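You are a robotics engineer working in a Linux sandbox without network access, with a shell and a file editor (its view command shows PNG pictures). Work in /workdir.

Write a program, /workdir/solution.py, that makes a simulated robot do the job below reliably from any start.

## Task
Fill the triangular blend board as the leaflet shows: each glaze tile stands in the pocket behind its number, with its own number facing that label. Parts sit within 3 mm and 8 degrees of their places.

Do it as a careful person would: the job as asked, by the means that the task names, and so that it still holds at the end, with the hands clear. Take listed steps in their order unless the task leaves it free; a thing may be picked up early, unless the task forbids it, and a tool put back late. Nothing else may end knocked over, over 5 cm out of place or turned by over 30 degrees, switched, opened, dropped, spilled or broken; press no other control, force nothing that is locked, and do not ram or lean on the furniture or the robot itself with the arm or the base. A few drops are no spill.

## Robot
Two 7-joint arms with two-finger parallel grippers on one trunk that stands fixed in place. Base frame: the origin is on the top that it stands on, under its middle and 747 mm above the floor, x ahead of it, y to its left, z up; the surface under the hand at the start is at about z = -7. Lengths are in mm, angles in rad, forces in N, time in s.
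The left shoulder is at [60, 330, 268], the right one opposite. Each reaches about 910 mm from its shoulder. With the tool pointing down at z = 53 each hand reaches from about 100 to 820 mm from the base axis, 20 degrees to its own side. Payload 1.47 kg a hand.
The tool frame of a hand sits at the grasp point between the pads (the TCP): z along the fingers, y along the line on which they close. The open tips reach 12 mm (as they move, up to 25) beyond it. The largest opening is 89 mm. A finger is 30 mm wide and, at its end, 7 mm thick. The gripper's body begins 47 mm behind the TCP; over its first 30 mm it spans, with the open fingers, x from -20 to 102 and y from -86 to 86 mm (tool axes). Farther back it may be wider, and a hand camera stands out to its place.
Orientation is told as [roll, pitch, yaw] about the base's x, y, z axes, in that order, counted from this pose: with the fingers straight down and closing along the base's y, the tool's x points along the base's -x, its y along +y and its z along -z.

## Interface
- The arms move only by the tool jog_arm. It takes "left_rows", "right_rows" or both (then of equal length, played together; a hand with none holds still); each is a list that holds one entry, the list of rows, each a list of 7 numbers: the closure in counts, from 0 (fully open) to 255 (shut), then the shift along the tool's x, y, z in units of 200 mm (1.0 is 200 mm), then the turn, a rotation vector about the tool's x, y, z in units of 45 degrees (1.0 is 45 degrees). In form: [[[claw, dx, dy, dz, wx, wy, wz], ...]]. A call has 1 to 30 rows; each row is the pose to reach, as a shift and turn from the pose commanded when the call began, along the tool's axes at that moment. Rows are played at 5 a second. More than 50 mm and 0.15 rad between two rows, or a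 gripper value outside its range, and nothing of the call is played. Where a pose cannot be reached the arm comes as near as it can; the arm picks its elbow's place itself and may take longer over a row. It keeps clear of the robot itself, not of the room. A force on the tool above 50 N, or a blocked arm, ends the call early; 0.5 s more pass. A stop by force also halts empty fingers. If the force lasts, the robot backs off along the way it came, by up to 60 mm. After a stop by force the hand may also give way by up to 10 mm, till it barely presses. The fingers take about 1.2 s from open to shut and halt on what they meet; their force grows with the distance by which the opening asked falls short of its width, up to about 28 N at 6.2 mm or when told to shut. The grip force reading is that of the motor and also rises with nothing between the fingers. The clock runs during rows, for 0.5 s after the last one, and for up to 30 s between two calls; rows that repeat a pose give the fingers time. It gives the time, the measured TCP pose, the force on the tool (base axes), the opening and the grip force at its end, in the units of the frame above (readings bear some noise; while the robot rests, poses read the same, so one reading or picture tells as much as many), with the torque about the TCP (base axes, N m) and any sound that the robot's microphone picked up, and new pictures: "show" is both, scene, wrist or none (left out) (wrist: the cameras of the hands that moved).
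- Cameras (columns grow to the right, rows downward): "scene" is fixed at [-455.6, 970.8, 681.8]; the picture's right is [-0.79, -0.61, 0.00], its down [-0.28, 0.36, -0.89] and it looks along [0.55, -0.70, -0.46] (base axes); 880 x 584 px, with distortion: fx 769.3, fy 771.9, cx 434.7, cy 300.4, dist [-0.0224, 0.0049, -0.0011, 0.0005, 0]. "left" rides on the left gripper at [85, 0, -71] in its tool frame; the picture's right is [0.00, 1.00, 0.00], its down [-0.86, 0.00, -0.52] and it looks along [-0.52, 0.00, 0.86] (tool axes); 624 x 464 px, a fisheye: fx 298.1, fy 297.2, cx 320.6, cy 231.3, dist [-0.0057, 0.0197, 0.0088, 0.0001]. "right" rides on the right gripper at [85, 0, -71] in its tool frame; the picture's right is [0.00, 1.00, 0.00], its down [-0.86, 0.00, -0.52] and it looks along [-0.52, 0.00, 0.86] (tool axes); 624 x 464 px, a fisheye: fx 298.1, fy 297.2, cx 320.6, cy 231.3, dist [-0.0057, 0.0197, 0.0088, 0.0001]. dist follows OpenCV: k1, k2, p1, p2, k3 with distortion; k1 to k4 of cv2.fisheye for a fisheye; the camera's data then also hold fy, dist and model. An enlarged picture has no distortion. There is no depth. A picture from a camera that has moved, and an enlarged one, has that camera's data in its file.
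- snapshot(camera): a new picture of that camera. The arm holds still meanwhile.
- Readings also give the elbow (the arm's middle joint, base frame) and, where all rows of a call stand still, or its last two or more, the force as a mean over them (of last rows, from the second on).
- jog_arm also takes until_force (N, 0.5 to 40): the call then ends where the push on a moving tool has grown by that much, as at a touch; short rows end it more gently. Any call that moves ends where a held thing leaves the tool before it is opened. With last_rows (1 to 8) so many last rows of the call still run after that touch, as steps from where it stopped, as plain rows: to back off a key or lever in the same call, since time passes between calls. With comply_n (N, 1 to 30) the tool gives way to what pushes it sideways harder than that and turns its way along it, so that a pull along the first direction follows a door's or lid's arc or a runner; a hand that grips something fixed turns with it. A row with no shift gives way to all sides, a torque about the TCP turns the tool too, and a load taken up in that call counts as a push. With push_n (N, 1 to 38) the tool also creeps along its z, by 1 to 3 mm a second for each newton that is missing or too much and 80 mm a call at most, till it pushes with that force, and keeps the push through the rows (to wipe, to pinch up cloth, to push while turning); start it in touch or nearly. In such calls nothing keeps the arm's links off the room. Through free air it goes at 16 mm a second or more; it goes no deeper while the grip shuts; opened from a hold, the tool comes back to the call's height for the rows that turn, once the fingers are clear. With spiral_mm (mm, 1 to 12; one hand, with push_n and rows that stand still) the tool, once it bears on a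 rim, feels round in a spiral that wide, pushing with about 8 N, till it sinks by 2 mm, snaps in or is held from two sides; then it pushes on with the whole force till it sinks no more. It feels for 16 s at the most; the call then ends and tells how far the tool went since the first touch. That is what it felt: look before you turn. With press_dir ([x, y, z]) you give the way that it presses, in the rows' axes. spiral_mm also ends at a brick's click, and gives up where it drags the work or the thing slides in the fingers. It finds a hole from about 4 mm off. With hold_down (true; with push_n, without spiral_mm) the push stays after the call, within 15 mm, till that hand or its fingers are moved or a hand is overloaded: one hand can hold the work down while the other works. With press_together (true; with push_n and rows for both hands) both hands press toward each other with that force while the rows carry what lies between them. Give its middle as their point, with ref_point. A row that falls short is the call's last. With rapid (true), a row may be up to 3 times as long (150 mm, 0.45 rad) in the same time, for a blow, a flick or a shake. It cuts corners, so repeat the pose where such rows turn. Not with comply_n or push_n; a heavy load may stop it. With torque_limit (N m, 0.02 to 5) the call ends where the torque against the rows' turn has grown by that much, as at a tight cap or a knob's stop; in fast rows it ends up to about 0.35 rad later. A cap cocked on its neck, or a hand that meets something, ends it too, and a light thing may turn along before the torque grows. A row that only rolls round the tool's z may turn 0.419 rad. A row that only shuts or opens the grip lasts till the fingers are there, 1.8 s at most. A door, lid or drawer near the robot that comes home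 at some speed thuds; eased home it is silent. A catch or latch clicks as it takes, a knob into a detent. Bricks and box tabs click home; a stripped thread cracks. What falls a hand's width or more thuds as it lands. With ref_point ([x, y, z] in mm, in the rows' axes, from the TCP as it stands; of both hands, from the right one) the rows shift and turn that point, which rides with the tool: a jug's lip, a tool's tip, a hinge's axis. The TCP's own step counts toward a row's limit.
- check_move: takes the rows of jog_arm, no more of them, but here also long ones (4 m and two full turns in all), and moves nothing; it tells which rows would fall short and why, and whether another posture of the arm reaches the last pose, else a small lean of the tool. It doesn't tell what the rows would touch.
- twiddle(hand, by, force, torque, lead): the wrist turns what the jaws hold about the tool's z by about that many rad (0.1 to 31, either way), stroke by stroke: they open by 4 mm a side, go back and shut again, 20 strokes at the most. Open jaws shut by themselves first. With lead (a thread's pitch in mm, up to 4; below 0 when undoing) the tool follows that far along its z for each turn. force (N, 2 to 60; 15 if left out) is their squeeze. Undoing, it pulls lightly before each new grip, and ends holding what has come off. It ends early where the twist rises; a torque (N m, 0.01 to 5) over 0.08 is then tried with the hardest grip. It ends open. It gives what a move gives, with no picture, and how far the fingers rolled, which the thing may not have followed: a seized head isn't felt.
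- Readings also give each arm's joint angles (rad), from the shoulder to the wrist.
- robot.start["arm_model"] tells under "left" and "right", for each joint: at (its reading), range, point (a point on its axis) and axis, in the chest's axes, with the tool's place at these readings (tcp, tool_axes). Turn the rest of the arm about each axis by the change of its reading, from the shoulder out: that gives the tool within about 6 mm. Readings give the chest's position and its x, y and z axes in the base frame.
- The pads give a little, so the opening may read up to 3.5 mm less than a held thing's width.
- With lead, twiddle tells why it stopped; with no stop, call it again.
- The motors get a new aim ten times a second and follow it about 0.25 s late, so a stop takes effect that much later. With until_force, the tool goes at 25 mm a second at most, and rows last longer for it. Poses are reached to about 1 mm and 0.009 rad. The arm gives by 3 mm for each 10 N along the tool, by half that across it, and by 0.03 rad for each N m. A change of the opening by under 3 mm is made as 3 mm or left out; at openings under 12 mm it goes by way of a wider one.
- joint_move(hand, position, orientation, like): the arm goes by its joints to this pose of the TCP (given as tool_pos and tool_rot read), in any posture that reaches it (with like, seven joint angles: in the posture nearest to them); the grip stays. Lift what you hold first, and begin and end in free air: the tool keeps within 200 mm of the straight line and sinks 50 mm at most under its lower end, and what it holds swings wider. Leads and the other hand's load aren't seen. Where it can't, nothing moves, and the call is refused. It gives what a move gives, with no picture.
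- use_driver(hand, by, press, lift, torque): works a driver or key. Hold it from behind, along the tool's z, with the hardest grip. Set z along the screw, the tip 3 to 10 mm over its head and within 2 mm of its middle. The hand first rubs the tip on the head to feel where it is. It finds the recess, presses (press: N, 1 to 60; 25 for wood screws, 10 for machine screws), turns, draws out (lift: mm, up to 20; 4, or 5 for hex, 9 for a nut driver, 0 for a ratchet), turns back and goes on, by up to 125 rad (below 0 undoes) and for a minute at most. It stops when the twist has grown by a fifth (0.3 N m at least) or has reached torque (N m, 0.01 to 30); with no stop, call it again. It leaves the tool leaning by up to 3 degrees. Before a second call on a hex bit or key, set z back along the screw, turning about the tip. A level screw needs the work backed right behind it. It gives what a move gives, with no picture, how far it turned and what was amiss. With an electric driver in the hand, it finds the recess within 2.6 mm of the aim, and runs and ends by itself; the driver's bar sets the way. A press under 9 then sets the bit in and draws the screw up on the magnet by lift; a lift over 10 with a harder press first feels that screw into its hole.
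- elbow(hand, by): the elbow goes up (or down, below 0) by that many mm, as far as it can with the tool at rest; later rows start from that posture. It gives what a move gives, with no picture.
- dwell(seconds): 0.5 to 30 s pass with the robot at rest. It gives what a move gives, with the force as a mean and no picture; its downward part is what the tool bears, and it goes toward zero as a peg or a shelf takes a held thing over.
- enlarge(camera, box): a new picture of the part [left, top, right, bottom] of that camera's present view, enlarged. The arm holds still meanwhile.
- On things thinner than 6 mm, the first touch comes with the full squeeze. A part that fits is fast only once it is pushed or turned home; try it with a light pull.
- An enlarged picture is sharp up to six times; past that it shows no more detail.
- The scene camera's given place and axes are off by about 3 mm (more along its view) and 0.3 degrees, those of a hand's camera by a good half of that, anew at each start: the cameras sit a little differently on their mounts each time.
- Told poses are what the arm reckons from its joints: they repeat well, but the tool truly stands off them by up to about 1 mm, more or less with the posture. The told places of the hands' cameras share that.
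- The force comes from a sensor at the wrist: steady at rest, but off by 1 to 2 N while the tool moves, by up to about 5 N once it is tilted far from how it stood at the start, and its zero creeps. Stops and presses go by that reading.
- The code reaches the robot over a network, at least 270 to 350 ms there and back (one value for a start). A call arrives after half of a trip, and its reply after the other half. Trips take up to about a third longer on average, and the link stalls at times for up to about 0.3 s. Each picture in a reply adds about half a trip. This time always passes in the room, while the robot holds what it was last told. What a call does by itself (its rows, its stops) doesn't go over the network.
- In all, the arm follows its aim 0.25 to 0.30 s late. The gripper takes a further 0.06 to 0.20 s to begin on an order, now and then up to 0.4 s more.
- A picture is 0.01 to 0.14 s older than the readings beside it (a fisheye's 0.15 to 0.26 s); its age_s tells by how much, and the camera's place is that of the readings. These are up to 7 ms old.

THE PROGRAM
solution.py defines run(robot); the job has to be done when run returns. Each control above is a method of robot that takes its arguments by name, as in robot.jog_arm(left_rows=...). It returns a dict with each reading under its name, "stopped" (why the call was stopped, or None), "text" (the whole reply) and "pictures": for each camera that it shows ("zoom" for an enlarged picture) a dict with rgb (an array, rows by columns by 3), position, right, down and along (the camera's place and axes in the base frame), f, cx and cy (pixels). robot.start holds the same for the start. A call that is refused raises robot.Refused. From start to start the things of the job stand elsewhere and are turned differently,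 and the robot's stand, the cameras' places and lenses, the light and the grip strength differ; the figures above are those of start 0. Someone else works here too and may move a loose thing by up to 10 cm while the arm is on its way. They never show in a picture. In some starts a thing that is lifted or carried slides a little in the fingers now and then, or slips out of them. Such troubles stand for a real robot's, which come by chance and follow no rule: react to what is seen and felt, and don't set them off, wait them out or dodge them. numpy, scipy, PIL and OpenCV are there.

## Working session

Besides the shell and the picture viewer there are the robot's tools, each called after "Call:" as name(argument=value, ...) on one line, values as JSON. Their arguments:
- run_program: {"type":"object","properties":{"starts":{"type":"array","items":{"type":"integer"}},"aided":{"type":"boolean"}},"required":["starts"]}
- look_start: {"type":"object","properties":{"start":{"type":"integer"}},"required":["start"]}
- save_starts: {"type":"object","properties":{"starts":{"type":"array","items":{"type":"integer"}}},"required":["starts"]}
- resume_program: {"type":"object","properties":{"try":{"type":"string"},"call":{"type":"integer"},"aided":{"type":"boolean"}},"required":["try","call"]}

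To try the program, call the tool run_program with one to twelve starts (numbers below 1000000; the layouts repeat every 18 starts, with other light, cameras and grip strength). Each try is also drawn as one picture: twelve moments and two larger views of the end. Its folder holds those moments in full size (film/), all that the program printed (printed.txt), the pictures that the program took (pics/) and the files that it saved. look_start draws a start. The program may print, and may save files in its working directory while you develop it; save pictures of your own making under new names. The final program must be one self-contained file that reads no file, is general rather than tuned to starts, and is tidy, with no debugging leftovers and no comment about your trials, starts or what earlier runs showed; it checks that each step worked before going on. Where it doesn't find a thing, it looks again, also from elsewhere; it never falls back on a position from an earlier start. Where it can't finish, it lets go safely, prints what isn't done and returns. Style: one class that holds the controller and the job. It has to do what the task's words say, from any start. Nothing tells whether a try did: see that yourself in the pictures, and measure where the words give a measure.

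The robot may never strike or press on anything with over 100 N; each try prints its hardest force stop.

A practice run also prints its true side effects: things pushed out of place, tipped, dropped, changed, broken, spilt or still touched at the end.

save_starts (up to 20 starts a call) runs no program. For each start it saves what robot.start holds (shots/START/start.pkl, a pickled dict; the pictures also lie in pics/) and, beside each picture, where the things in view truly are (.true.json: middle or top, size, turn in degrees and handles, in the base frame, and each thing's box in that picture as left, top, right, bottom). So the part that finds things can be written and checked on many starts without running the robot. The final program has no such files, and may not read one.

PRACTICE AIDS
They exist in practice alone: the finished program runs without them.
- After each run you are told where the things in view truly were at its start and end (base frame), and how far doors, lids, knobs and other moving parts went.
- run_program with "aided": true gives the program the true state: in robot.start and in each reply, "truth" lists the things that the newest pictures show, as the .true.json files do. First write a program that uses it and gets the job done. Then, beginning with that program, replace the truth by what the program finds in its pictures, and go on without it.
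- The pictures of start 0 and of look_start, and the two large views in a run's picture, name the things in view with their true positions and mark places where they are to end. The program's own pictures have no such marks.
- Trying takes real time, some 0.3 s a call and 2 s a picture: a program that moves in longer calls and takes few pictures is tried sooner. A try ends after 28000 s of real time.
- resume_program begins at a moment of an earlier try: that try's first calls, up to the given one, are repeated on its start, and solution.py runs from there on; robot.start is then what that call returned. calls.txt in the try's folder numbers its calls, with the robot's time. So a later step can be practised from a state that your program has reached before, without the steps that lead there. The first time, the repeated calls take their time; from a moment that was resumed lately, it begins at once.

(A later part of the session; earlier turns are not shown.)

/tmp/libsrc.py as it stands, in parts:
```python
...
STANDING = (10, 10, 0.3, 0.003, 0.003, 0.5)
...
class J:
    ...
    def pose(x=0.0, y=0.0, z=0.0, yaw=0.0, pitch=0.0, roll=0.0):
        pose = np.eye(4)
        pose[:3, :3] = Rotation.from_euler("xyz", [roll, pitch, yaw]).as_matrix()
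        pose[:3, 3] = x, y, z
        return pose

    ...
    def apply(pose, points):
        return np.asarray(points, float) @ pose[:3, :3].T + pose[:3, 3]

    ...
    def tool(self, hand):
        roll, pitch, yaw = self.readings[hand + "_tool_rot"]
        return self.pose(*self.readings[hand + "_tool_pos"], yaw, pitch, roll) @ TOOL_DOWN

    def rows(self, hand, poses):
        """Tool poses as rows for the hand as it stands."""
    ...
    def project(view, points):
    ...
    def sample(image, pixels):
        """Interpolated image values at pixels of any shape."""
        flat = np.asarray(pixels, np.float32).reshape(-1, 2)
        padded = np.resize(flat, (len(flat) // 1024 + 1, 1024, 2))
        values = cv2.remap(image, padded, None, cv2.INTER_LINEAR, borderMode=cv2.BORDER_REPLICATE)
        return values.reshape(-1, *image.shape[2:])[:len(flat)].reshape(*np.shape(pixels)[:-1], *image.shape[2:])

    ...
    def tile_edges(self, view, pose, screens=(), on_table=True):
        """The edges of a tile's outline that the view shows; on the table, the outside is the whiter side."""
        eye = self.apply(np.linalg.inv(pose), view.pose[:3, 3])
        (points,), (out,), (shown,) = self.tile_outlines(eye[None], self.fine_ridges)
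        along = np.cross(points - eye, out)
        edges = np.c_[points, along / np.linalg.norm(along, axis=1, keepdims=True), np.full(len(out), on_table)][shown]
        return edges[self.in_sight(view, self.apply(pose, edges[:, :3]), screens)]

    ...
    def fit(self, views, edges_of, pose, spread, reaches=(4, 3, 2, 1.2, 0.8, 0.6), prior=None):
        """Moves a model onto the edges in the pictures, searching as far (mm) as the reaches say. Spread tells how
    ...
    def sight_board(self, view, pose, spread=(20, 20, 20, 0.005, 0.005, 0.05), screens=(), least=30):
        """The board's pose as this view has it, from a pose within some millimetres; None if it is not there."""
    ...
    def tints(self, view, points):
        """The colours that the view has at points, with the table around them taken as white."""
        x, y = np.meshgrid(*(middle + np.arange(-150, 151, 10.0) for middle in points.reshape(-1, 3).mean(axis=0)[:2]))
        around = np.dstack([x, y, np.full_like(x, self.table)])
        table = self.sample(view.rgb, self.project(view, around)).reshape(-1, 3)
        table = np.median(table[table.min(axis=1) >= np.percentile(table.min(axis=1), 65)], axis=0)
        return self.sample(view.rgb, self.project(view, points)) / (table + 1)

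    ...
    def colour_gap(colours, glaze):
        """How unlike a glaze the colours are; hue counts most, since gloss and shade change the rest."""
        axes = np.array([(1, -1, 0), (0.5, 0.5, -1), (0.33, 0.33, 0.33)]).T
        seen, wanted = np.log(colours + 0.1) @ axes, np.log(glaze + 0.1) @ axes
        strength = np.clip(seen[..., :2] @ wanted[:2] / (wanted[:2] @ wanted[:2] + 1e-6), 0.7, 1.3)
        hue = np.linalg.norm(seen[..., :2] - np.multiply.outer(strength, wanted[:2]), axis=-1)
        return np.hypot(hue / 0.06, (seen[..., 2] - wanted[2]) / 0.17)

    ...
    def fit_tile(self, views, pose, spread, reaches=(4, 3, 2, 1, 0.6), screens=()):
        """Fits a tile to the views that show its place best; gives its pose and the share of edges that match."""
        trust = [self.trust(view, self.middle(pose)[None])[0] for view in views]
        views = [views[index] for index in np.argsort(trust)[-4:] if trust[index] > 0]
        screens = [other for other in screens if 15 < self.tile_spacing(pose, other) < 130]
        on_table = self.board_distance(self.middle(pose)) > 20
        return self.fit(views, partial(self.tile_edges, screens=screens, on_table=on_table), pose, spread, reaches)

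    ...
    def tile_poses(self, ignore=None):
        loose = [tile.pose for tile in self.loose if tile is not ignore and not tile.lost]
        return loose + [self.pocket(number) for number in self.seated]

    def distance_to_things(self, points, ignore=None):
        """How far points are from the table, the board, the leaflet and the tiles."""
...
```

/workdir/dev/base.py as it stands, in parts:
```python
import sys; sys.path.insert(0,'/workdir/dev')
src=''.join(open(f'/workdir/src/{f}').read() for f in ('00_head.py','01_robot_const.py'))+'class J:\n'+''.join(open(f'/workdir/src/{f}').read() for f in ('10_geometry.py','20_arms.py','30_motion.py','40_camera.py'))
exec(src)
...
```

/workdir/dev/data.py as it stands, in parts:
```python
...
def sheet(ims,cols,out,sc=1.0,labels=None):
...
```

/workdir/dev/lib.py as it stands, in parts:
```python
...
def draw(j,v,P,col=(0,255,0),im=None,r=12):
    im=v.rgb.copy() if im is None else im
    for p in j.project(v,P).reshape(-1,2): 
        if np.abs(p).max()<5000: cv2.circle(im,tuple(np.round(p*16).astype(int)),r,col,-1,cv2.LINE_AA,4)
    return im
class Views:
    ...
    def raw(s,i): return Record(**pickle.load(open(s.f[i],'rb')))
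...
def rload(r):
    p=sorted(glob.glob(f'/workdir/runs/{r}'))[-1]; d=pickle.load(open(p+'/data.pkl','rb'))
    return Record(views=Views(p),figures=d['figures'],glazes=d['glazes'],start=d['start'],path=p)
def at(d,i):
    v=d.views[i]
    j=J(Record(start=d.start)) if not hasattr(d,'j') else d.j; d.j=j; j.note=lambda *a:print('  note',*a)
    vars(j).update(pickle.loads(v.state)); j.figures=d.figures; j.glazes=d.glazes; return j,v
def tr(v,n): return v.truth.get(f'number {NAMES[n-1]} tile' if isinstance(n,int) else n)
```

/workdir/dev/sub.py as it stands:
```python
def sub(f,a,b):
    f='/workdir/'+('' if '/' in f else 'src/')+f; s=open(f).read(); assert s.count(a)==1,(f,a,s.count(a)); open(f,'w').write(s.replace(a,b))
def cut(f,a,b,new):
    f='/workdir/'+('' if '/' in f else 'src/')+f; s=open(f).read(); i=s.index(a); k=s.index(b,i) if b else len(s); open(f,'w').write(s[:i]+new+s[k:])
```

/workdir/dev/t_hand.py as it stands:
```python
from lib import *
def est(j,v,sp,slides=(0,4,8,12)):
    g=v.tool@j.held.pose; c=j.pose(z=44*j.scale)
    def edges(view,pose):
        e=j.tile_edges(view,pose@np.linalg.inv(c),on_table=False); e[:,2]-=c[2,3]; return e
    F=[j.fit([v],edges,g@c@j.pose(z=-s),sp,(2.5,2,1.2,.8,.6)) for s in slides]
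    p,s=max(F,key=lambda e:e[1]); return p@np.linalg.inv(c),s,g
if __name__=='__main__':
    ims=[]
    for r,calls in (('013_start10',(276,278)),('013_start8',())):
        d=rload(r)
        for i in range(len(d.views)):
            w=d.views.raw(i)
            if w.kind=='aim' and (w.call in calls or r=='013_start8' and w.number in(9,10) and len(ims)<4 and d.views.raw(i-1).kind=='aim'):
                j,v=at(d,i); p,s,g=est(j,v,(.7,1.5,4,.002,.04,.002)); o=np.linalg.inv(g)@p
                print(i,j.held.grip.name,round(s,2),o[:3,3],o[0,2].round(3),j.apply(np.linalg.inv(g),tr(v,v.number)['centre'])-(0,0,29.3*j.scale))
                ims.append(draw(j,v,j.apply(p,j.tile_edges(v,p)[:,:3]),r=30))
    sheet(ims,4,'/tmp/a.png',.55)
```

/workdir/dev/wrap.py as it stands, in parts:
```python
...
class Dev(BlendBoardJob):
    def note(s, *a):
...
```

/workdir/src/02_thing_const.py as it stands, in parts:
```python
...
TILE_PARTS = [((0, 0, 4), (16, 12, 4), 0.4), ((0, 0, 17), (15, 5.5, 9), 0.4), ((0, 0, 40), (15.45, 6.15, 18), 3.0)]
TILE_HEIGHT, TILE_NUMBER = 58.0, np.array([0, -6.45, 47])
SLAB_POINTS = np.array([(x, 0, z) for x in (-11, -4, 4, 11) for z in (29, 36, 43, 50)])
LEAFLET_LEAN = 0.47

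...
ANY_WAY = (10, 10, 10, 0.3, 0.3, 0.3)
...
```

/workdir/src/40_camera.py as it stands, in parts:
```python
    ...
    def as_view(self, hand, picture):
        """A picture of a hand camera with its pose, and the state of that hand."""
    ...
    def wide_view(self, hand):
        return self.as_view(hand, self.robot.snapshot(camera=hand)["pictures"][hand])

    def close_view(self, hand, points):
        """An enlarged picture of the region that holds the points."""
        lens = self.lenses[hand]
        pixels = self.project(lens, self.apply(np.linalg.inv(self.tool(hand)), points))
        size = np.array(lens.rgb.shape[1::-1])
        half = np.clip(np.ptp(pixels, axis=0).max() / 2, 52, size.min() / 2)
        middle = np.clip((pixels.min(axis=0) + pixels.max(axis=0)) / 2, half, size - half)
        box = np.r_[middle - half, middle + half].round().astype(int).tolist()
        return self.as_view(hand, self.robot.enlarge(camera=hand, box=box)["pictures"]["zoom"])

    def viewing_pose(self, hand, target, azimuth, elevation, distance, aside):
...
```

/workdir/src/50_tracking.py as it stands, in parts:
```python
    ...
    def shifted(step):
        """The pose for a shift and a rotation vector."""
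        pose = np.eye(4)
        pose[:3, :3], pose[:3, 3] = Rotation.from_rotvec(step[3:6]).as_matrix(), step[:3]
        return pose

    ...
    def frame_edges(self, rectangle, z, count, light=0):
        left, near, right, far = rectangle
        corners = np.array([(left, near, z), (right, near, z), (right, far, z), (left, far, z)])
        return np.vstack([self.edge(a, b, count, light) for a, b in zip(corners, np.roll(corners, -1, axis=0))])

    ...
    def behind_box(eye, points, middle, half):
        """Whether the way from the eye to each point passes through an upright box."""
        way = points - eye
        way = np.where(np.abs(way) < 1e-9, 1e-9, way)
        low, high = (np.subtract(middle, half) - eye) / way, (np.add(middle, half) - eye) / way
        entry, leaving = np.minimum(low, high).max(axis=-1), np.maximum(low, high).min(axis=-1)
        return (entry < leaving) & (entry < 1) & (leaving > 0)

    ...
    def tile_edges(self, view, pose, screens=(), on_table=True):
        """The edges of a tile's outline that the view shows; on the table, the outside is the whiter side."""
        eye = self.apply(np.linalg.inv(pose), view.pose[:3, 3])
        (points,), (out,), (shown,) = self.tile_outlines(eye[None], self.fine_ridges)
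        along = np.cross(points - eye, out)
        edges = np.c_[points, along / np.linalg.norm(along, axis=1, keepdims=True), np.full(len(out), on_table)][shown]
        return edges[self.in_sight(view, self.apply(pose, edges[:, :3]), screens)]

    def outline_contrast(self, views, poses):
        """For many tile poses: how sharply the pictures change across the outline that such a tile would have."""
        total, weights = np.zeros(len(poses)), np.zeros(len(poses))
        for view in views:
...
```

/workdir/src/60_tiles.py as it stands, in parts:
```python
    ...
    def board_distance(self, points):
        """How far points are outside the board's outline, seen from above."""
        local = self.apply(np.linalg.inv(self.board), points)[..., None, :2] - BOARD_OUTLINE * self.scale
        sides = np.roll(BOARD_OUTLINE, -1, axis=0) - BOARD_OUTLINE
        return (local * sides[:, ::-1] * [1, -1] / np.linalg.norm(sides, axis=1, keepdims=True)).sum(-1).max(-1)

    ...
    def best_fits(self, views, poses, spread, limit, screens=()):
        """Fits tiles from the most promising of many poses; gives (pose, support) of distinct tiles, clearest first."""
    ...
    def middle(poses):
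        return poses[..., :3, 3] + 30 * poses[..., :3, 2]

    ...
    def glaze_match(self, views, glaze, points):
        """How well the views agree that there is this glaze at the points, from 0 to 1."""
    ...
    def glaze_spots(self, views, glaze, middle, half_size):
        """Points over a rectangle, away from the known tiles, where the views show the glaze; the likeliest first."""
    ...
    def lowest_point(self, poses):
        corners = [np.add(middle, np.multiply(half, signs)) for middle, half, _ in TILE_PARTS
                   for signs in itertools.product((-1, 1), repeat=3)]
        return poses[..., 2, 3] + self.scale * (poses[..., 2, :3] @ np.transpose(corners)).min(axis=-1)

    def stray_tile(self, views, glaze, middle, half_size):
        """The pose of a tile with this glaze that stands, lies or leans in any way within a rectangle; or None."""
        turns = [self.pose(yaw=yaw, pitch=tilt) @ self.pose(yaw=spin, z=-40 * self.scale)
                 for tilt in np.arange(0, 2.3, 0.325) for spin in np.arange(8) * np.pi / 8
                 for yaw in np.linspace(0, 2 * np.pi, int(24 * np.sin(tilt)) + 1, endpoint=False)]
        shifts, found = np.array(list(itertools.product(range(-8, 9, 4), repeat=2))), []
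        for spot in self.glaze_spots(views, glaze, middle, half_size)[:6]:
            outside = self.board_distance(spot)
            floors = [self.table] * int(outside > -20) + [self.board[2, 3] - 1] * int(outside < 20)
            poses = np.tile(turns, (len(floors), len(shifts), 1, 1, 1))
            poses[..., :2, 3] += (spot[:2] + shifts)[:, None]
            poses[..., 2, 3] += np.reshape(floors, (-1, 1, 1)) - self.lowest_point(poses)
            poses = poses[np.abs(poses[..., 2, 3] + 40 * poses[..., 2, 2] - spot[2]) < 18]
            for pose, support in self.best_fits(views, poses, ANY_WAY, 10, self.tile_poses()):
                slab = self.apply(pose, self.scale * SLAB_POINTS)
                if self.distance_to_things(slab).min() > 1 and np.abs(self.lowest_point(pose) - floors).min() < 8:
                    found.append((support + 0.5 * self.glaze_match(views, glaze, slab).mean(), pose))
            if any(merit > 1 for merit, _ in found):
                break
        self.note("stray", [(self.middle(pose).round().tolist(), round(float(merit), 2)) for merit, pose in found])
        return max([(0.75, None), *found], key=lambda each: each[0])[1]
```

View /tmp/a.png

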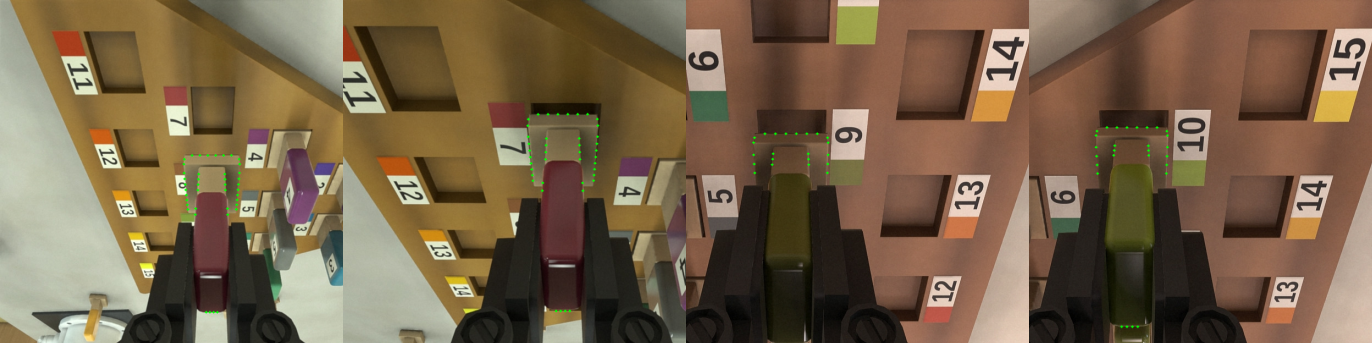

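```bash
cd /workdir/dev && cat > t_hand2.py <<'EOF'
from t_hand import *
R={}
for r in sys.argv[1:]:
    d=rload(r); rows=[]
    for i in range(min(len(d.views),110)):
        w=d.views.raw(i)
        if w.kind=='aim' and d.views.raw(i-1).kind=='aim':
            j,v=at(d,i); g=v.tool@j.held.pose; t=j.apply(np.linalg.inv(g),tr(v,v.number)['centre'])[2]-29.3*j.scale; row=[v.hand=='left',t]
            p,s=j.fit([v],partial(j.tile_edges,on_table=False),g,(0.3,1.5,3,.002,.003,.002),(3,2,1.2,.8,.6)); row+=[(np.linalg.inv(g)@p)[2,3]*(s>.6)-t]
            F=[j.fit([v],partial(j.tile_edges,on_table=False),g@j.pose(z=-z),(0.3,1.5,3,.002,.003,.002),(3,2,1.2,.8,.6)) for z in (0,4,8,12)]; p,s=max(F,key=lambda e:e[1]); row+=[(np.linalg.inv(g)@p)[2,3]*(s>.6)-t]
            for sp in ((.3,1.5,4,.002,.01,.002),(.5,1.5,4,.002,.025,.002)):
                p,s,g=est(j,v,sp); row+=[(np.linalg.inv(g)@p)[2,3]*(s>.6)-t]
            rows.append(row)
    A=np.array(rows,float)
    for h in (0,1):
        m=A[:,0]==h
        if m.any(): A[m,2:]-=np.median(A[m,2:])
    print(r,len(A),'rms',np.sqrt((A[:,2:]**2).mean(0)),'max',np.abs(A[:,2:]).max(0),'slides',A[:,1].min().round(1),flush=True)
EOF
python3 t_hand2.py 013_start{4,6,8,10} & python3 t_hand2.py 013_start{12,14,15,17}; wait
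```

```text
013_start4 9 rms [0.58 5.27 5.41 5.37] max [ 1.35 15.77 16.18 16.  ] slides -3.8
013_start12 16 rms [0.92 2.34 0.54 0.75] max [2.45 8.69 1.37 1.94] slides -4.5
013_start6 16 rms [0.6  0.74 0.62 0.85] max [1.19 1.81 1.38 1.78] slides -0.5
013_start14 15 rms [0.46 0.46 0.53 0.59] max [0.76 0.76 0.85 1.39] slides -1.7
013_start15 6 rms [1.36 1.36 1.33 1.31] max [2.73 2.73 2.66 1.87] slides -5.7
013_start8 19 rms [1.82 0.67 0.67 0.75] max [4.71 1.25 1.26 1.49] slides -6.3
013_start17 15 rms [0.69 0.67 1.21 0.69] max [1.75 1.75 3.65 1.76] slides -6.9
013_start10 22 rms [2.96 0.78 0.75 0.77] max [6.09 1.54 1.46 1.43] slides -9.1
```

```bash
cd /workdir/dev && cat > t_hand3.py <<'EOF'
from t_hand import *
for r in sys.argv[1:]:
    d=rload(r)
    for i in range(min(len(d.views),110)):
        w=d.views.raw(i)
        if w.kind=='aim':
            j,v=at(d,i); g=v.tool@j.held.pose; t=j.apply(np.linalg.inv(g),tr(v,v.number)['centre'])[2]-29.3*j.scale
            F=[j.fit([v],partial(j.tile_edges,on_table=False),g@j.pose(z=-z),(0.3,1.5,3,.002,.003,.002),(2.5,2,1.2,.8,.6)) for z in (0,4,8)]
            E=[(round(float((np.linalg.inv(g)@p)[2,3]),1),round(float(s),2)) for p,s in F]
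            good=max([s for z,s in E if abs(z-t-1)<3],default=0); bad=max([s for z,s in E if abs(z-t-1)>=3],default=0)
            if good<bad+.1 or good<.8: print(r,i,round(t,1),E,flush=True)
EOF
python3 t_hand3.py 013_start{4,6,8,10} & python3 t_hand3.py 013_start{12,14,15,17}; wait
```

```text
013_start12 36 -0.9 [(-3.3, 0.85), (-3.9, 0.69), (-5.0, 0.86)]
013_start12 42 -0.2 [(1.4, 0.94), (-3.4, 0.87), (-9.4, 0.64)]
013_start4 50 -2.9 [(0.0, 0.0), (-4.0, 0.0), (-6.3, 0.0)]
013_start4 51 -2.1 [(0.0, 0.0), (-4.0, 0.0), (-8.6, 0.0)]
013_start12 72 -0.2 [(-2.0, 0.81), (-2.2, 0.81), (-7.0, 0.45)]
013_start12 78 -3.9 [(-0.9, 0.67), (-2.9, 0.8), (-7.8, 0.81)]
013_start12 79 -4.5 [(0.4, 0.62), (-2.9, 0.76), (-10.3, 0.7)]
013_start6 45 1.0 [(-4.0, 0.71), (-4.2, 0.71), (-4.3, 0.71)]
013_start12 83 0.0 [(-2.3, 1.0), (-2.3, 1.0), (-7.0, 0.66)]
013_start12 88 -0.8 [(-3.2, 0.89), (-3.3, 0.86), (-7.4, 0.66)]
013_start14 26 -0.5 [(0.2, 0.77), (-1.6, 0.72), (-3.2, 0.62)]
013_start6 83 -0.0 [(-4.6, 0.62), (-4.7, 0.62), (-4.9, 0.65)]
013_start8 21 -0.5 [(-1.8, 0.65), (-4.6, 0.71), (-5.3, 0.68)]
013_start8 31 -0.8 [(-4.2, 0.86), (-4.3, 0.86), (-4.4, 0.89)]
013_start14 67 -1.1 [(-4.5, 0.71), (-4.7, 0.71), (-4.9, 0.68)]
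013_start8 36 -0.4 [(-2.5, 0.88), (-2.5, 0.89), (-7.5, 0.48)]
013_start8 52 -1.0 [(-3.8, 0.75), (-3.9, 0.75), (-4.1, 0.75)]
013_start14 92 -1.1 [(-3.4, 0.73), (-3.6, 0.75), (-3.7, 0.68)]
013_start15 28 -5.7 [(0.6, 0.95), (0.5, 0.95), (-4.2, 0.79)]
013_start8 78 -0.1 [(-2.0, 0.92), (-2.2, 0.92), (-7.2, 0.5)]
013_start8 83 -1.3 [(-3.2, 0.86), (-3.3, 0.86), (-3.5, 0.86)]
013_start8 93 -0.5 [(-3.1, 0.89), (-3.2, 0.89), (-8.0, 0.69)]
013_start17 21 -2.7 [(1.3, 1.0), (-1.0, 0.75), (-4.2, 0.68)]
013_start17 26 -3.4 [(1.0, 1.0), (-2.6, 0.71), (-9.0, 0.72)]
013_start10 30 -1.5 [(1.6, 0.86), (-3.7, 0.79), (-4.1, 0.75)]
013_start17 41 -2.6 [(1.5, 1.0), (-3.5, 0.83), (-3.6, 0.83)]
013_start17 62 -3.3 [(1.7, 0.95), (-3.6, 0.71), (-3.6, 0.71)]
013_start17 67 -3.4 [(0.8, 1.0), (-1.1, 0.88), (-11.8, 0.79)]
013_start10 60 -1.8 [(-4.2, 0.71), (-4.3, 0.75), (-4.5, 0.75)]
013_start10 75 -1.8 [(-3.6, 0.88), (-3.8, 0.88), (-4.0, 0.88)]
013_start10 86 -2.0 [(-3.7, 0.71), (-3.9, 0.71), (-4.4, 0.68)]
013_start10 91 -2.1 [(-3.7, 0.71), (-3.9, 0.68), (-4.1, 0.68)]
013_start10 101 -0.9 [(-3.9, 0.88), (-4.0, 0.79), (-4.1, 0.83)]
```

View /tmp/a.png

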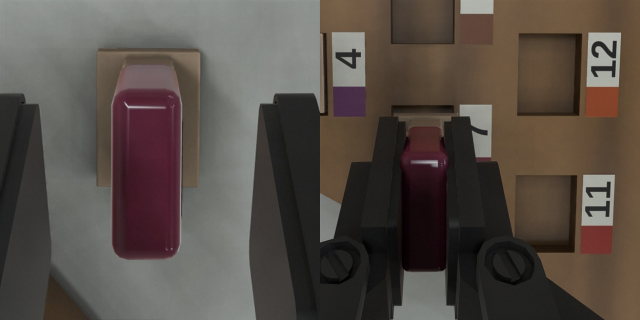

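```bash
cd /workdir/dev && python3 - <<'EOF'
from sub import *
sub('40_camera.py','''        return self.as_view(hand, self.robot.snapshot(camera=hand)["pictures"][hand])
''','''        self.readings = self.robot.snapshot(camera=hand)
        return self.as_view(hand, self.readings["pictures"][hand])
''')
sub('40_camera.py','''        return self.as_view(hand, self.robot.enlarge(camera=hand, box=box)["pictures"]["zoom"])
''','''        self.readings = self.robot.enlarge(camera=hand, box=box)
        return self.as_view(hand, self.readings["pictures"]["zoom"])
''')
sub('dev/lib.py',"j.glazes=d.glazes; return j,v","j.glazes=d.glazes; v.tool=v.told@np.linalg.inv(j.lenses[v.hand].pose); return j,v")
EOF
python3 t_hand3.py 013_start{4,6,8,10} & python3 t_hand3.py 013_start{12,14,15,17}; wait
```

```text
013_start12 27 -0.1 [(0.1, 0.83), (-3.3, 0.75), (-7.7, 0.58)]
013_start12 31 -0.7 [(-1.4, 0.88), (-2.9, 0.82), (-9.0, 0.56)]
013_start12 36 -1.0 [(-3.4, 0.88), (-4.0, 0.77), (-4.7, 0.71)]
013_start12 42 -0.3 [(1.3, 0.94), (-3.4, 0.87), (-9.5, 0.6)]
013_start12 46 0.0 [(-4.1, 0.75), (-4.2, 0.75), (-4.4, 0.75)]
013_start4 50 -2.4 [(0.0, 0.0), (-4.0, 0.0), (-6.3, 0.0)]
013_start4 51 -2.3 [(0.0, 0.0), (-1.2, 0.0), (-9.1, 0.58)]
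013_start12 52 -0.3 [(0.5, 0.9), (-4.5, 0.85), (-7.0, 0.78)]
013_start12 61 -0.8 [(-2.7, 0.81), (-3.0, 0.81), (-7.5, 0.68)]
013_start12 62 -1.1 [(0.1, 0.85), (-5.1, 0.82), (-7.6, 0.64)]
013_start12 79 -4.1 [(1.7, 0.75), (-2.6, 0.77), (-10.0, 0.66)]
013_start12 83 -0.1 [(-2.0, 0.96), (-2.4, 1.0), (-7.2, 0.71)]
013_start6 45 1.1 [(-4.1, 0.71), (-4.2, 0.71), (-4.3, 0.71)]
013_start12 88 -0.2 [(-2.6, 0.82), (-2.6, 0.82), (-6.8, 0.7)]
013_start8 21 -0.7 [(-4.1, 0.69), (-4.1, 0.68), (-4.7, 0.68)]
013_start8 31 -0.9 [(-3.5, 0.75), (-4.3, 0.86), (-7.8, 0.61)]
013_start8 52 -1.2 [(-3.5, 0.75), (-3.6, 0.71), (-3.9, 0.75)]
013_start14 92 -0.6 [(-3.3, 0.73), (-3.4, 0.65), (-3.6, 0.65)]
013_start8 63 -1.1 [(-3.8, 0.7), (-3.9, 0.68), (-4.1, 0.68)]
013_start15 28 -6.1 [(-0.1, 0.95), (-0.2, 0.95), (-4.8, 0.79)]
013_start8 70 -5.9 [(-0.6, 0.69), (-4.9, 0.79), (-7.1, 0.72)]
013_start8 71 -6.1 [(0.0, 0.65), (-4.8, 0.82), (-8.2, 0.78)]
013_start8 73 -5.9 [(-1.5, 0.86), (-4.7, 0.82), (-4.8, 0.79)]
013_start17 21 -2.9 [(1.2, 1.0), (-4.3, 0.64), (-5.0, 0.64)]
013_start17 26 -3.3 [(1.0, 1.0), (0.8, 0.95), (-8.8, 0.72)]
013_start10 25 -7.2 [(-3.0, 0.96), (-3.3, 0.96), (-3.5, 0.96)]
013_start10 26 -7.2 [(-2.9, 0.96), (-3.1, 0.92), (-7.0, 0.62)]
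013_start10 45 -0.8 [(-3.3, 0.79), (-3.5, 0.79), (-3.7, 0.83)]
013_start17 62 -3.0 [(2.0, 0.95), (-3.3, 0.68), (-4.1, 0.64)]
013_start17 67 -3.2 [(1.0, 1.0), (-0.9, 0.88), (-11.7, 0.75)]
013_start10 60 -1.8 [(-4.2, 0.71), (-4.3, 0.75), (-4.4, 0.75)]
013_start10 61 -2.2 [(1.8, 1.0), (-3.6, 0.61), (-8.6, 0.53)]
013_start10 86 -2.1 [(-3.6, 0.71), (-4.1, 0.68), (-4.3, 0.68)]
013_start10 91 -2.0 [(-3.6, 0.71), (-3.7, 0.68), (-3.9, 0.68)]
013_start10 101 -0.6 [(-2.6, 0.86), (-2.7, 0.86), (-7.1, 0.57)]
```

```bash
cd /workdir/dev && cat > t1.py <<'EOF'
from lib import *
d=rload('013_start10'); ims=[]
for i in (60,61,91,92):
    j,v=at(d,i); g=v.tool@j.held.pose; im=draw(j,v,j.apply(g,j.tile_edges(v,g)[:,:3]),r=20); s=1000/v.focal[0]
    im=cv2.resize(im,None,fx=s,fy=s); ims.append(cv2.getRectSubPix(im,(260,620),tuple(s*j.project(v,j.apply(g,(0,0,42))))))
sheet(ims,4,'/tmp/a.png')
EOF
python3 t1.py
```

```text
(no output)
```

View /tmp/a.png

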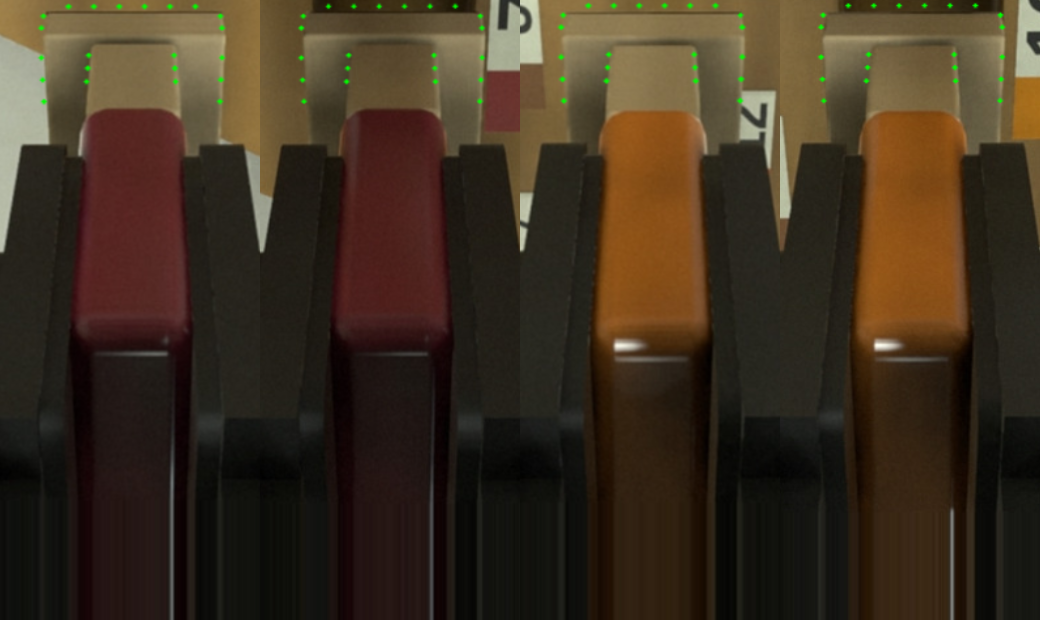

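```bash
cd /workdir/dev && python3 - <<'EOF'
from sub import *
sub('02_thing_const.py','''TILE_HEIGHT, TILE_NUMBER = 58.0, np.array([0, -6.45, 47])
''','''TILE_HEIGHT, TILE_NUMBER = 58.0, np.array([0, -6.45, 47])
GLAZE_LINE = (-15, -5.5, 15, 5.5), 23.3
''')
sub('50_tracking.py','''        """The edges of a tile's outline that the view shows; on the table, the outside is the whiter side."""''',
'''        """What the view shows of a tile's outline and glaze line; on the table, the outside is the whiter side."""''')
sub('50_tracking.py','''np.full(len(out), on_table)][shown]
''','''np.full(len(out), on_table)][shown]
        line, eye = self.frame_edges(*GLAZE_LINE, 6), eye / self.scale
        facing = np.cross(eye - line[:, :3], line[:, 3:6])[:, 2] > 0.25 * np.linalg.norm(eye)
        line = line[facing & ~self.behind_box(eye, line[:, :3], *TILE_PARTS[0][:2])]
        edges = np.vstack([edges, np.c_[line[:, :3] * self.scale, line[:, 3:]]])
''')
EOF
python3 t_hand3.py 013_start{4,6,8,10} & python3 t_hand3.py 013_start{12,14,15,17}; wait
```

```text
013_start12 42 -0.3 [(1.3, 0.82), (-3.2, 0.82), (-9.5, 0.57)]
013_start4 50 -2.4 [(0.0, 0.0), (-4.0, 0.0), (-6.3, 0.0)]
013_start4 51 -2.3 [(0.0, 0.0), (-1.2, 0.0), (-9.1, 0.58)]
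013_start12 78 -3.7 [(-0.7, 0.67), (-2.6, 0.78), (-7.6, 0.72)]
013_start12 79 -4.1 [(1.6, 0.8), (-2.6, 0.69), (-9.9, 0.68)]
013_start14 31 -0.8 [(0.0, 0.78), (0.0, 0.78), (-11.6, 0.45)]
013_start8 47 -5.0 [(-3.4, 0.76), (-3.4, 0.79), (-3.4, 0.79)]
013_start15 28 -6.1 [(-0.1, 0.75), (-3.2, 0.73), (-3.3, 0.79)]
013_start8 69 -6.1 [(-2.0, 0.79), (-5.0, 0.82), (-5.0, 0.82)]
013_start10 46 -0.7 [(0.5, 0.75), (-1.9, 0.54), (-5.3, 0.38)]
013_start10 65 -1.5 [(1.1, 0.79), (-2.0, 0.7), (-6.4, 0.47)]
013_start10 70 -2.0 [(1.2, 0.79), (-2.6, 0.7), (-2.7, 0.7)]
```

```bash
cd /workdir/dev && cat > t1.py <<'EOF'
import lib
from lib import *
R={}
for r in sys.argv[1:]:
    d=rload(r)
    for i in range(18,58):
        k=d.views.raw(i).kind
        if k not in('aim','pick'): continue
        j,v=at(d,i); row=[]
        for z in (21.5,22,22.5,23,23.5):
            lib.GLAZE_LINE=(lib.GLAZE_LINE[0],z)
            if k=='aim': g=v.tool@j.held.pose; row.append(max(j.fit([v],partial(j.tile_edges,on_table=False),g@j.pose(z=-q),(0.3,1.5,3,.002,.003,.002),(2.5,2,1.2,.8,.6))[1] for q in (0,4)))
            else:
                t=[x for x in j.loose if x.number==v.number][0]; w=d.views[i-1]
                row.append([j.fit_tile([u],t.pose,STANDING,screens=j.tile_poses(t))[1] for u in (v,w)])
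        R.setdefault(k,[]).append(row)
for k in R: print(k,np.mean(R[k],0).T.round(3).tolist())
EOF
python3 t1.py 013_start{10,12} & python3 t1.py 013_start{14,17}; wait
```

```text
pick [[0.911, 0.935, 0.943, 0.936, 0.939], [0.856, 0.896, 0.911, 0.896, 0.868]]
aim [0.951, 0.972, 0.976, 0.96, 0.928]
pick [[0.857, 0.896, 0.925, 0.936, 0.934], [0.899, 0.936, 0.95, 0.939, 0.912]]
aim [0.955, 0.964, 0.961, 0.937, 0.899]
```

```bash
cd /workdir/dev && python3 - <<'EOF'
from sub import *
sub('02_thing_const.py','23.3','22.4')
sub('50_tracking.py','''        """The pose for a shift and a rotation vector."""
        pose = np.eye(4)
        pose[:3, :3], pose[:3, 3] = Rotation.from_rotvec(step[3:6]).as_matrix(), step[:3]
''','''        """The pose for a shift and a rotation vector, or the poses for rows of them."""
        pose = np.tile(np.eye(4), (*step.shape[:-1], 1, 1))
        pose[..., :3, :3], pose[..., :3, 3] = Rotation.from_rotvec(step[..., 3:]).as_matrix(), step[..., :3]
''')
cut('60_tiles.py','''    def stray_tile(''',None,'''    def likeness(self, views, glaze, poses):
        """For many poses: how much the views look as if a tile with this glaze were there."""
        slabs = poses[:, None, :3, 3] + self.scale * SLAB_POINTS @ poses[:, :3, :3].transpose(0, 2, 1)
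        return self.outline_contrast(views, poses) + 0.5 * self.glaze_match(views, glaze, slabs).mean(axis=1)

    def likeliest_poses(self, views, glaze, poses):
        """The best of many tile poses, each bettered by ever smaller random steps."""
        random = np.random.default_rng(0)
        scores = self.likeness(views, glaze, poses)
        for count, size in ((120, 1), (100, 1), (80, 0.8), (60, 0.6), (50, 0.5), (40, 0.4), (40, 0.25)):
            steps = size * random.normal(size=(30, 6)) * (2.5, 2.5, 2.5, 0.1, 0.1, 0.15)
            steps = self.pose(z=30) @ self.shifted(np.vstack([np.zeros(6), steps])) @ self.pose(z=-30)
            trials = poses[np.argsort(-scores)[:count], None] @ steps
            scores = self.likeness(views, glaze, trials.reshape(-1, 4, 4)).reshape(len(trials), -1)
            poses, scores = trials[np.arange(len(trials)), scores.argmax(axis=1)], scores.max(axis=1)
        return poses

    def stray_tile(self, views, glaze, middle, half_size):
        """The pose of a tile with this glaze that stands, lies or leans in any way within a rectangle; or None."""
        turns = [self.pose(yaw=yaw, pitch=tilt) @ self.pose(yaw=spin, z=-40 * self.scale)
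                 for tilt in np.arange(0, 2.3, 0.325) for spin in np.arange(6) * np.pi / 6
                 for yaw in np.linspace(0, 2 * np.pi, int(20 * np.sin(tilt)) + 1, endpoint=False)]
        shifts, found = np.array(list(itertools.product(range(-8, 9, 4), repeat=2))), []
        for spot in self.glaze_spots(views, glaze, middle, half_size)[:6]:
            outside = self.board_distance(spot)
            floors = [self.table] * int(outside > -20) + [self.board[2, 3] - 1] * int(outside < 20)
            poses = np.tile(turns, (len(floors), len(shifts), 1, 1, 1))
            poses[..., :2, 3] += (spot[:2] + shifts)[:, None]
            poses[..., 2, 3] += np.reshape(floors, (-1, 1, 1)) - self.lowest_point(poses)
            poses = poses[np.abs(poses[..., 2, 3] + 40 * poses[..., 2, 2] - spot[2]) < 18]
            poses = self.likeliest_poses(views, glaze, poses) if len(poses) else poses
            for pose, support in self.best_fits(views, poses, ANY_WAY, 6, self.tile_poses()):
                slab = self.apply(pose, self.scale * SLAB_POINTS)
                if self.distance_to_things(slab).min() > 1 and np.abs(self.lowest_point(pose) - floors).min() < 8:
                    found.append((support + 0.5 * self.glaze_match(views, glaze, slab).mean(), pose))
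            self.note("spot", spot, [(self.middle(p).round().tolist(), round(float(s), 2)) for p, s in sorted(self.dbg, key=lambda e: -e[1])[:1]])
            if any(merit > 1 for merit, _ in found):
                break
        self.note("stray", [(self.middle(pose).round().tolist(), round(float(merit), 2)) for merit, pose in found])
        return max([(0.75, None), *found], key=lambda each: each[0])[1]

''')
EOF
cat > t_stray.py <<'EOF'
from lib import *
def cases(d):
    grp=[]
    for i in range(len(d.views)+1):
        w=d.views.raw(i) if i<len(d.views) else None
        if grp and (w is None or w.kind!='views_around' or len(grp)==4): yield grp; grp=[]
        if w and w.kind=='views_around': grp.append(i)
ims=[]
for a in sys.argv[1:]:
    r,*rest=a.split(':'); d=rload(r)
    idx=[int(i) for i in rest[0].split(',')]
    j,v=at(d,idx[-1]); V=[d.views[i] for i in idx]; n=int(rest[1]) if len(rest)>1 else v.number; t=tr(v,n); print(a,t['centre'],t.get('tilt'))
    c=np.array(t['centre']); g=j.glazes[n]
    t0=time.time(); p=j.stray_tile(V,g,c[:2],(170,170)); print(None if p is None else (j.middle(p),p[2,:3],j.likeness(V,g,p[None])),round(time.time()-t0))
    for w in (V+V)[:4]:
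        im=w.rgb if p is None else draw(j,w,j.apply(p,j.tile_edges(w,p,j.tile_poses())[:,:3]),(255,255,0),r=20); ims.append(cv2.getRectSubPix(im,(220,220),tuple(j.project(w,c))))
sheet(ims,4,os.environ.get('OUT','/tmp/a.png'))
EOF
python3 t_stray.py 013_start16:46,47,48,49 013_start4:66,67,68,69 013_start15:48,49,50
```

```text
013_start16:46,47,48,49 [465.0, 62.0, 17.0] 91
  note spot [470.    47.    26.12] [([467.0, 64.0, 18.0], 0.6)]
  note spot [340.   192.    41.12] [([355.0, 196.0, 46.0], 0.42)]
  note spot [485.    92.    81.12] []
  note spot [445.    87.    81.12] []
  note spot [490.   182.     6.12] [([485.0, 186.0, 32.0], 0.27)]
  note spot [380.   122.     6.12] [([365.0, 149.0, 24.0], 0.23)]
  note stray [([467.0, 64.0, 18.0], 0.96)]
(array([467.13,  64.26,  18.3 ]), array([-0.98,  0.19, -0.04]), array([0.96])) 15
013_start4:66,67,68,69 [359.0, 166.0, 41.0] 91
  note spot [359.   181.    48.98] [([367.0, 179.0, 53.0], 0.53)]
  note spot [319.   186.    38.98] [([332.0, 174.0, 50.0], 0.5)]
  note spot [314.   136.    38.98] [([328.0, 148.0, 40.0], 0.44)]
  note spot [334.   156.    78.98] [([334.0, 167.0, 60.0], 0.53)]
  note spot [299.   111.    78.98] [([286.0, 103.0, 52.0], 0.48)]
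  note spot [354.    -4.    78.98] []
  note stray []
None 20
013_start15:48,49,50 [159.0, 301.0, 28.0] 36
  note spot [129.  381.    1.7] [([129.0, 368.0, 13.0], 0.35)]
  note spot [124.  266.    1.7] [([114.0, 270.0, 8.0], 0.34)]
  note spot [149.  306.   11.7] [([160.0, 303.0, 24.0], 0.57)]
  note spot [139.  301.   56.7] [([159.0, 301.0, 28.0], 0.76)]
  note stray [([159.0, 301.0, 28.0], 1.15)]
(array([159.39, 301.49,  27.93]), array([0.02, 0.61, 0.8 ]), array([0.96])) 11
```

View /tmp/a.png

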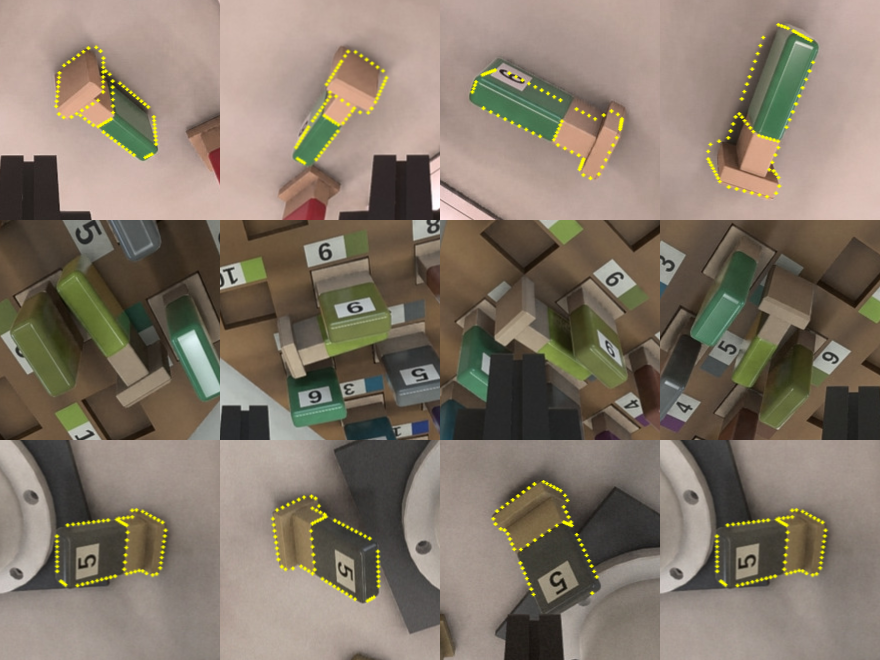

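```bash
cd /workdir/dev && cat > t1.py <<'EOF'
from lib import *
for r,idx in (('013_start16',(46,47,48,49)),('013_start4',(66,67,68,69))):
    d=rload(r)
    for i in idx:
        w=d.views[i]; j,v=at(d,i); p=j.sight_board(v,j.board,least=8)
        print(i,None if p is None else (p-j.board)[:3,3],round(j.dbg,2),j.apply(np.linalg.inv(w.tool),w.told[:3,3]),tr(v,v.number)['centre'],tr(v,v.number)['yaw'])
d=rload('013_start16'); j,v=at(d,49); V=[d.views[i] for i in (46,47,48,49)]
best=[]
for yaw in np.arange(0,6.28,.1):
    p=j.pose(465,62,19,yaw,np.pi/2)@j.pose(z=-31); best.append((j.likeness(V,j.glazes[6],p[None])[0],yaw,p))
s,yaw,p=max(best,key=lambda e:e[0]); print(s,yaw); q,su=j.fit_tile(V,p,ANY_WAY); print(j.middle(q),q[2,:3],su,j.likeness(V,j.glazes[6],q[None]))
q,su=j.fit(V,partial(j.tile_edges,on_table=False),p,ANY_WAY); print(j.middle(q),q[2,:3],su,j.likeness(V,j.glazes[6],q[None]))
EOF
python3 t1.py
```

```text
46 [-0.03 -0.44 -0.3 ] 1.0 [ 84.58  -0.01 -70.9 ] [465.0, 62.0, 17.0] 104.0
47 [-0.54 -0.2  -0.21] 1.0 [ 84.85  -0.12 -70.66] [465.0, 62.0, 17.0] 104.0
48 [-0.7  -0.67 -0.04] 1.0 [ 85.12  -0.35 -70.86] [465.0, 62.0, 17.0] 104.0
49 [-0.12 -0.66 -0.05] 1.0 [ 84.53   0.09 -71.17] [465.0, 62.0, 17.0] 104.0
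66 [ 0.4   0.4  -0.46] 0.94 [ 85.51  -0.25 -70.36] [359.0, 166.0, 41.0] 91.0
67 [ 0.54  0.05 -0.04] 0.96 [ 85.33   0.01 -70.32] [359.0, 166.0, 41.0] 91.0
68 [ 0.33 -0.12  0.33] 0.97 [ 85.34  -0.43 -70.6 ] [359.0, 166.0, 41.0] 91.0
69 [ 0.6  -0.39  0.13] 0.95 [ 85.54  -0.14 -70.39] [359.0, 166.0, 41.0] 91.0
0.9454780777650329 4.9
[465.17  63.32  18.14] [-1.    0.   -0.02] 0.726027397260274 [0.95]
[465.19  63.12  18.08] [-1.    0.01 -0.01] 0.7876712328767124 [0.95]
```

```bash
cd /workdir/dev && cat > t1.py <<'EOF'
from lib import *
ims=[]
for r,idx in (('013_start16',(46,47,48,49)),('013_start4',(66,67,68,69)),('013_start15',(48,49,50,50))):
    d=rload(r)
    for i in idx:
        j,v=at(d,i); c=np.array(tr(v,v.number)['centre']); white=j.sample(v.rgb,j.project(v,c[None]))/j.tints(v,c[None])
        im=cv2.getRectSubPix(cv2.GaussianBlur(v.rgb,(0,0),1),(220,220),tuple(j.project(v,c))); gap=j.colour_gap(im/white,j.glazes[v.number]); ims.append(255/(1+(gap/4)**2))
sheet(ims,4,'/tmp/a.png')
EOF
python3 t1.py
```

```text
(no output)
```

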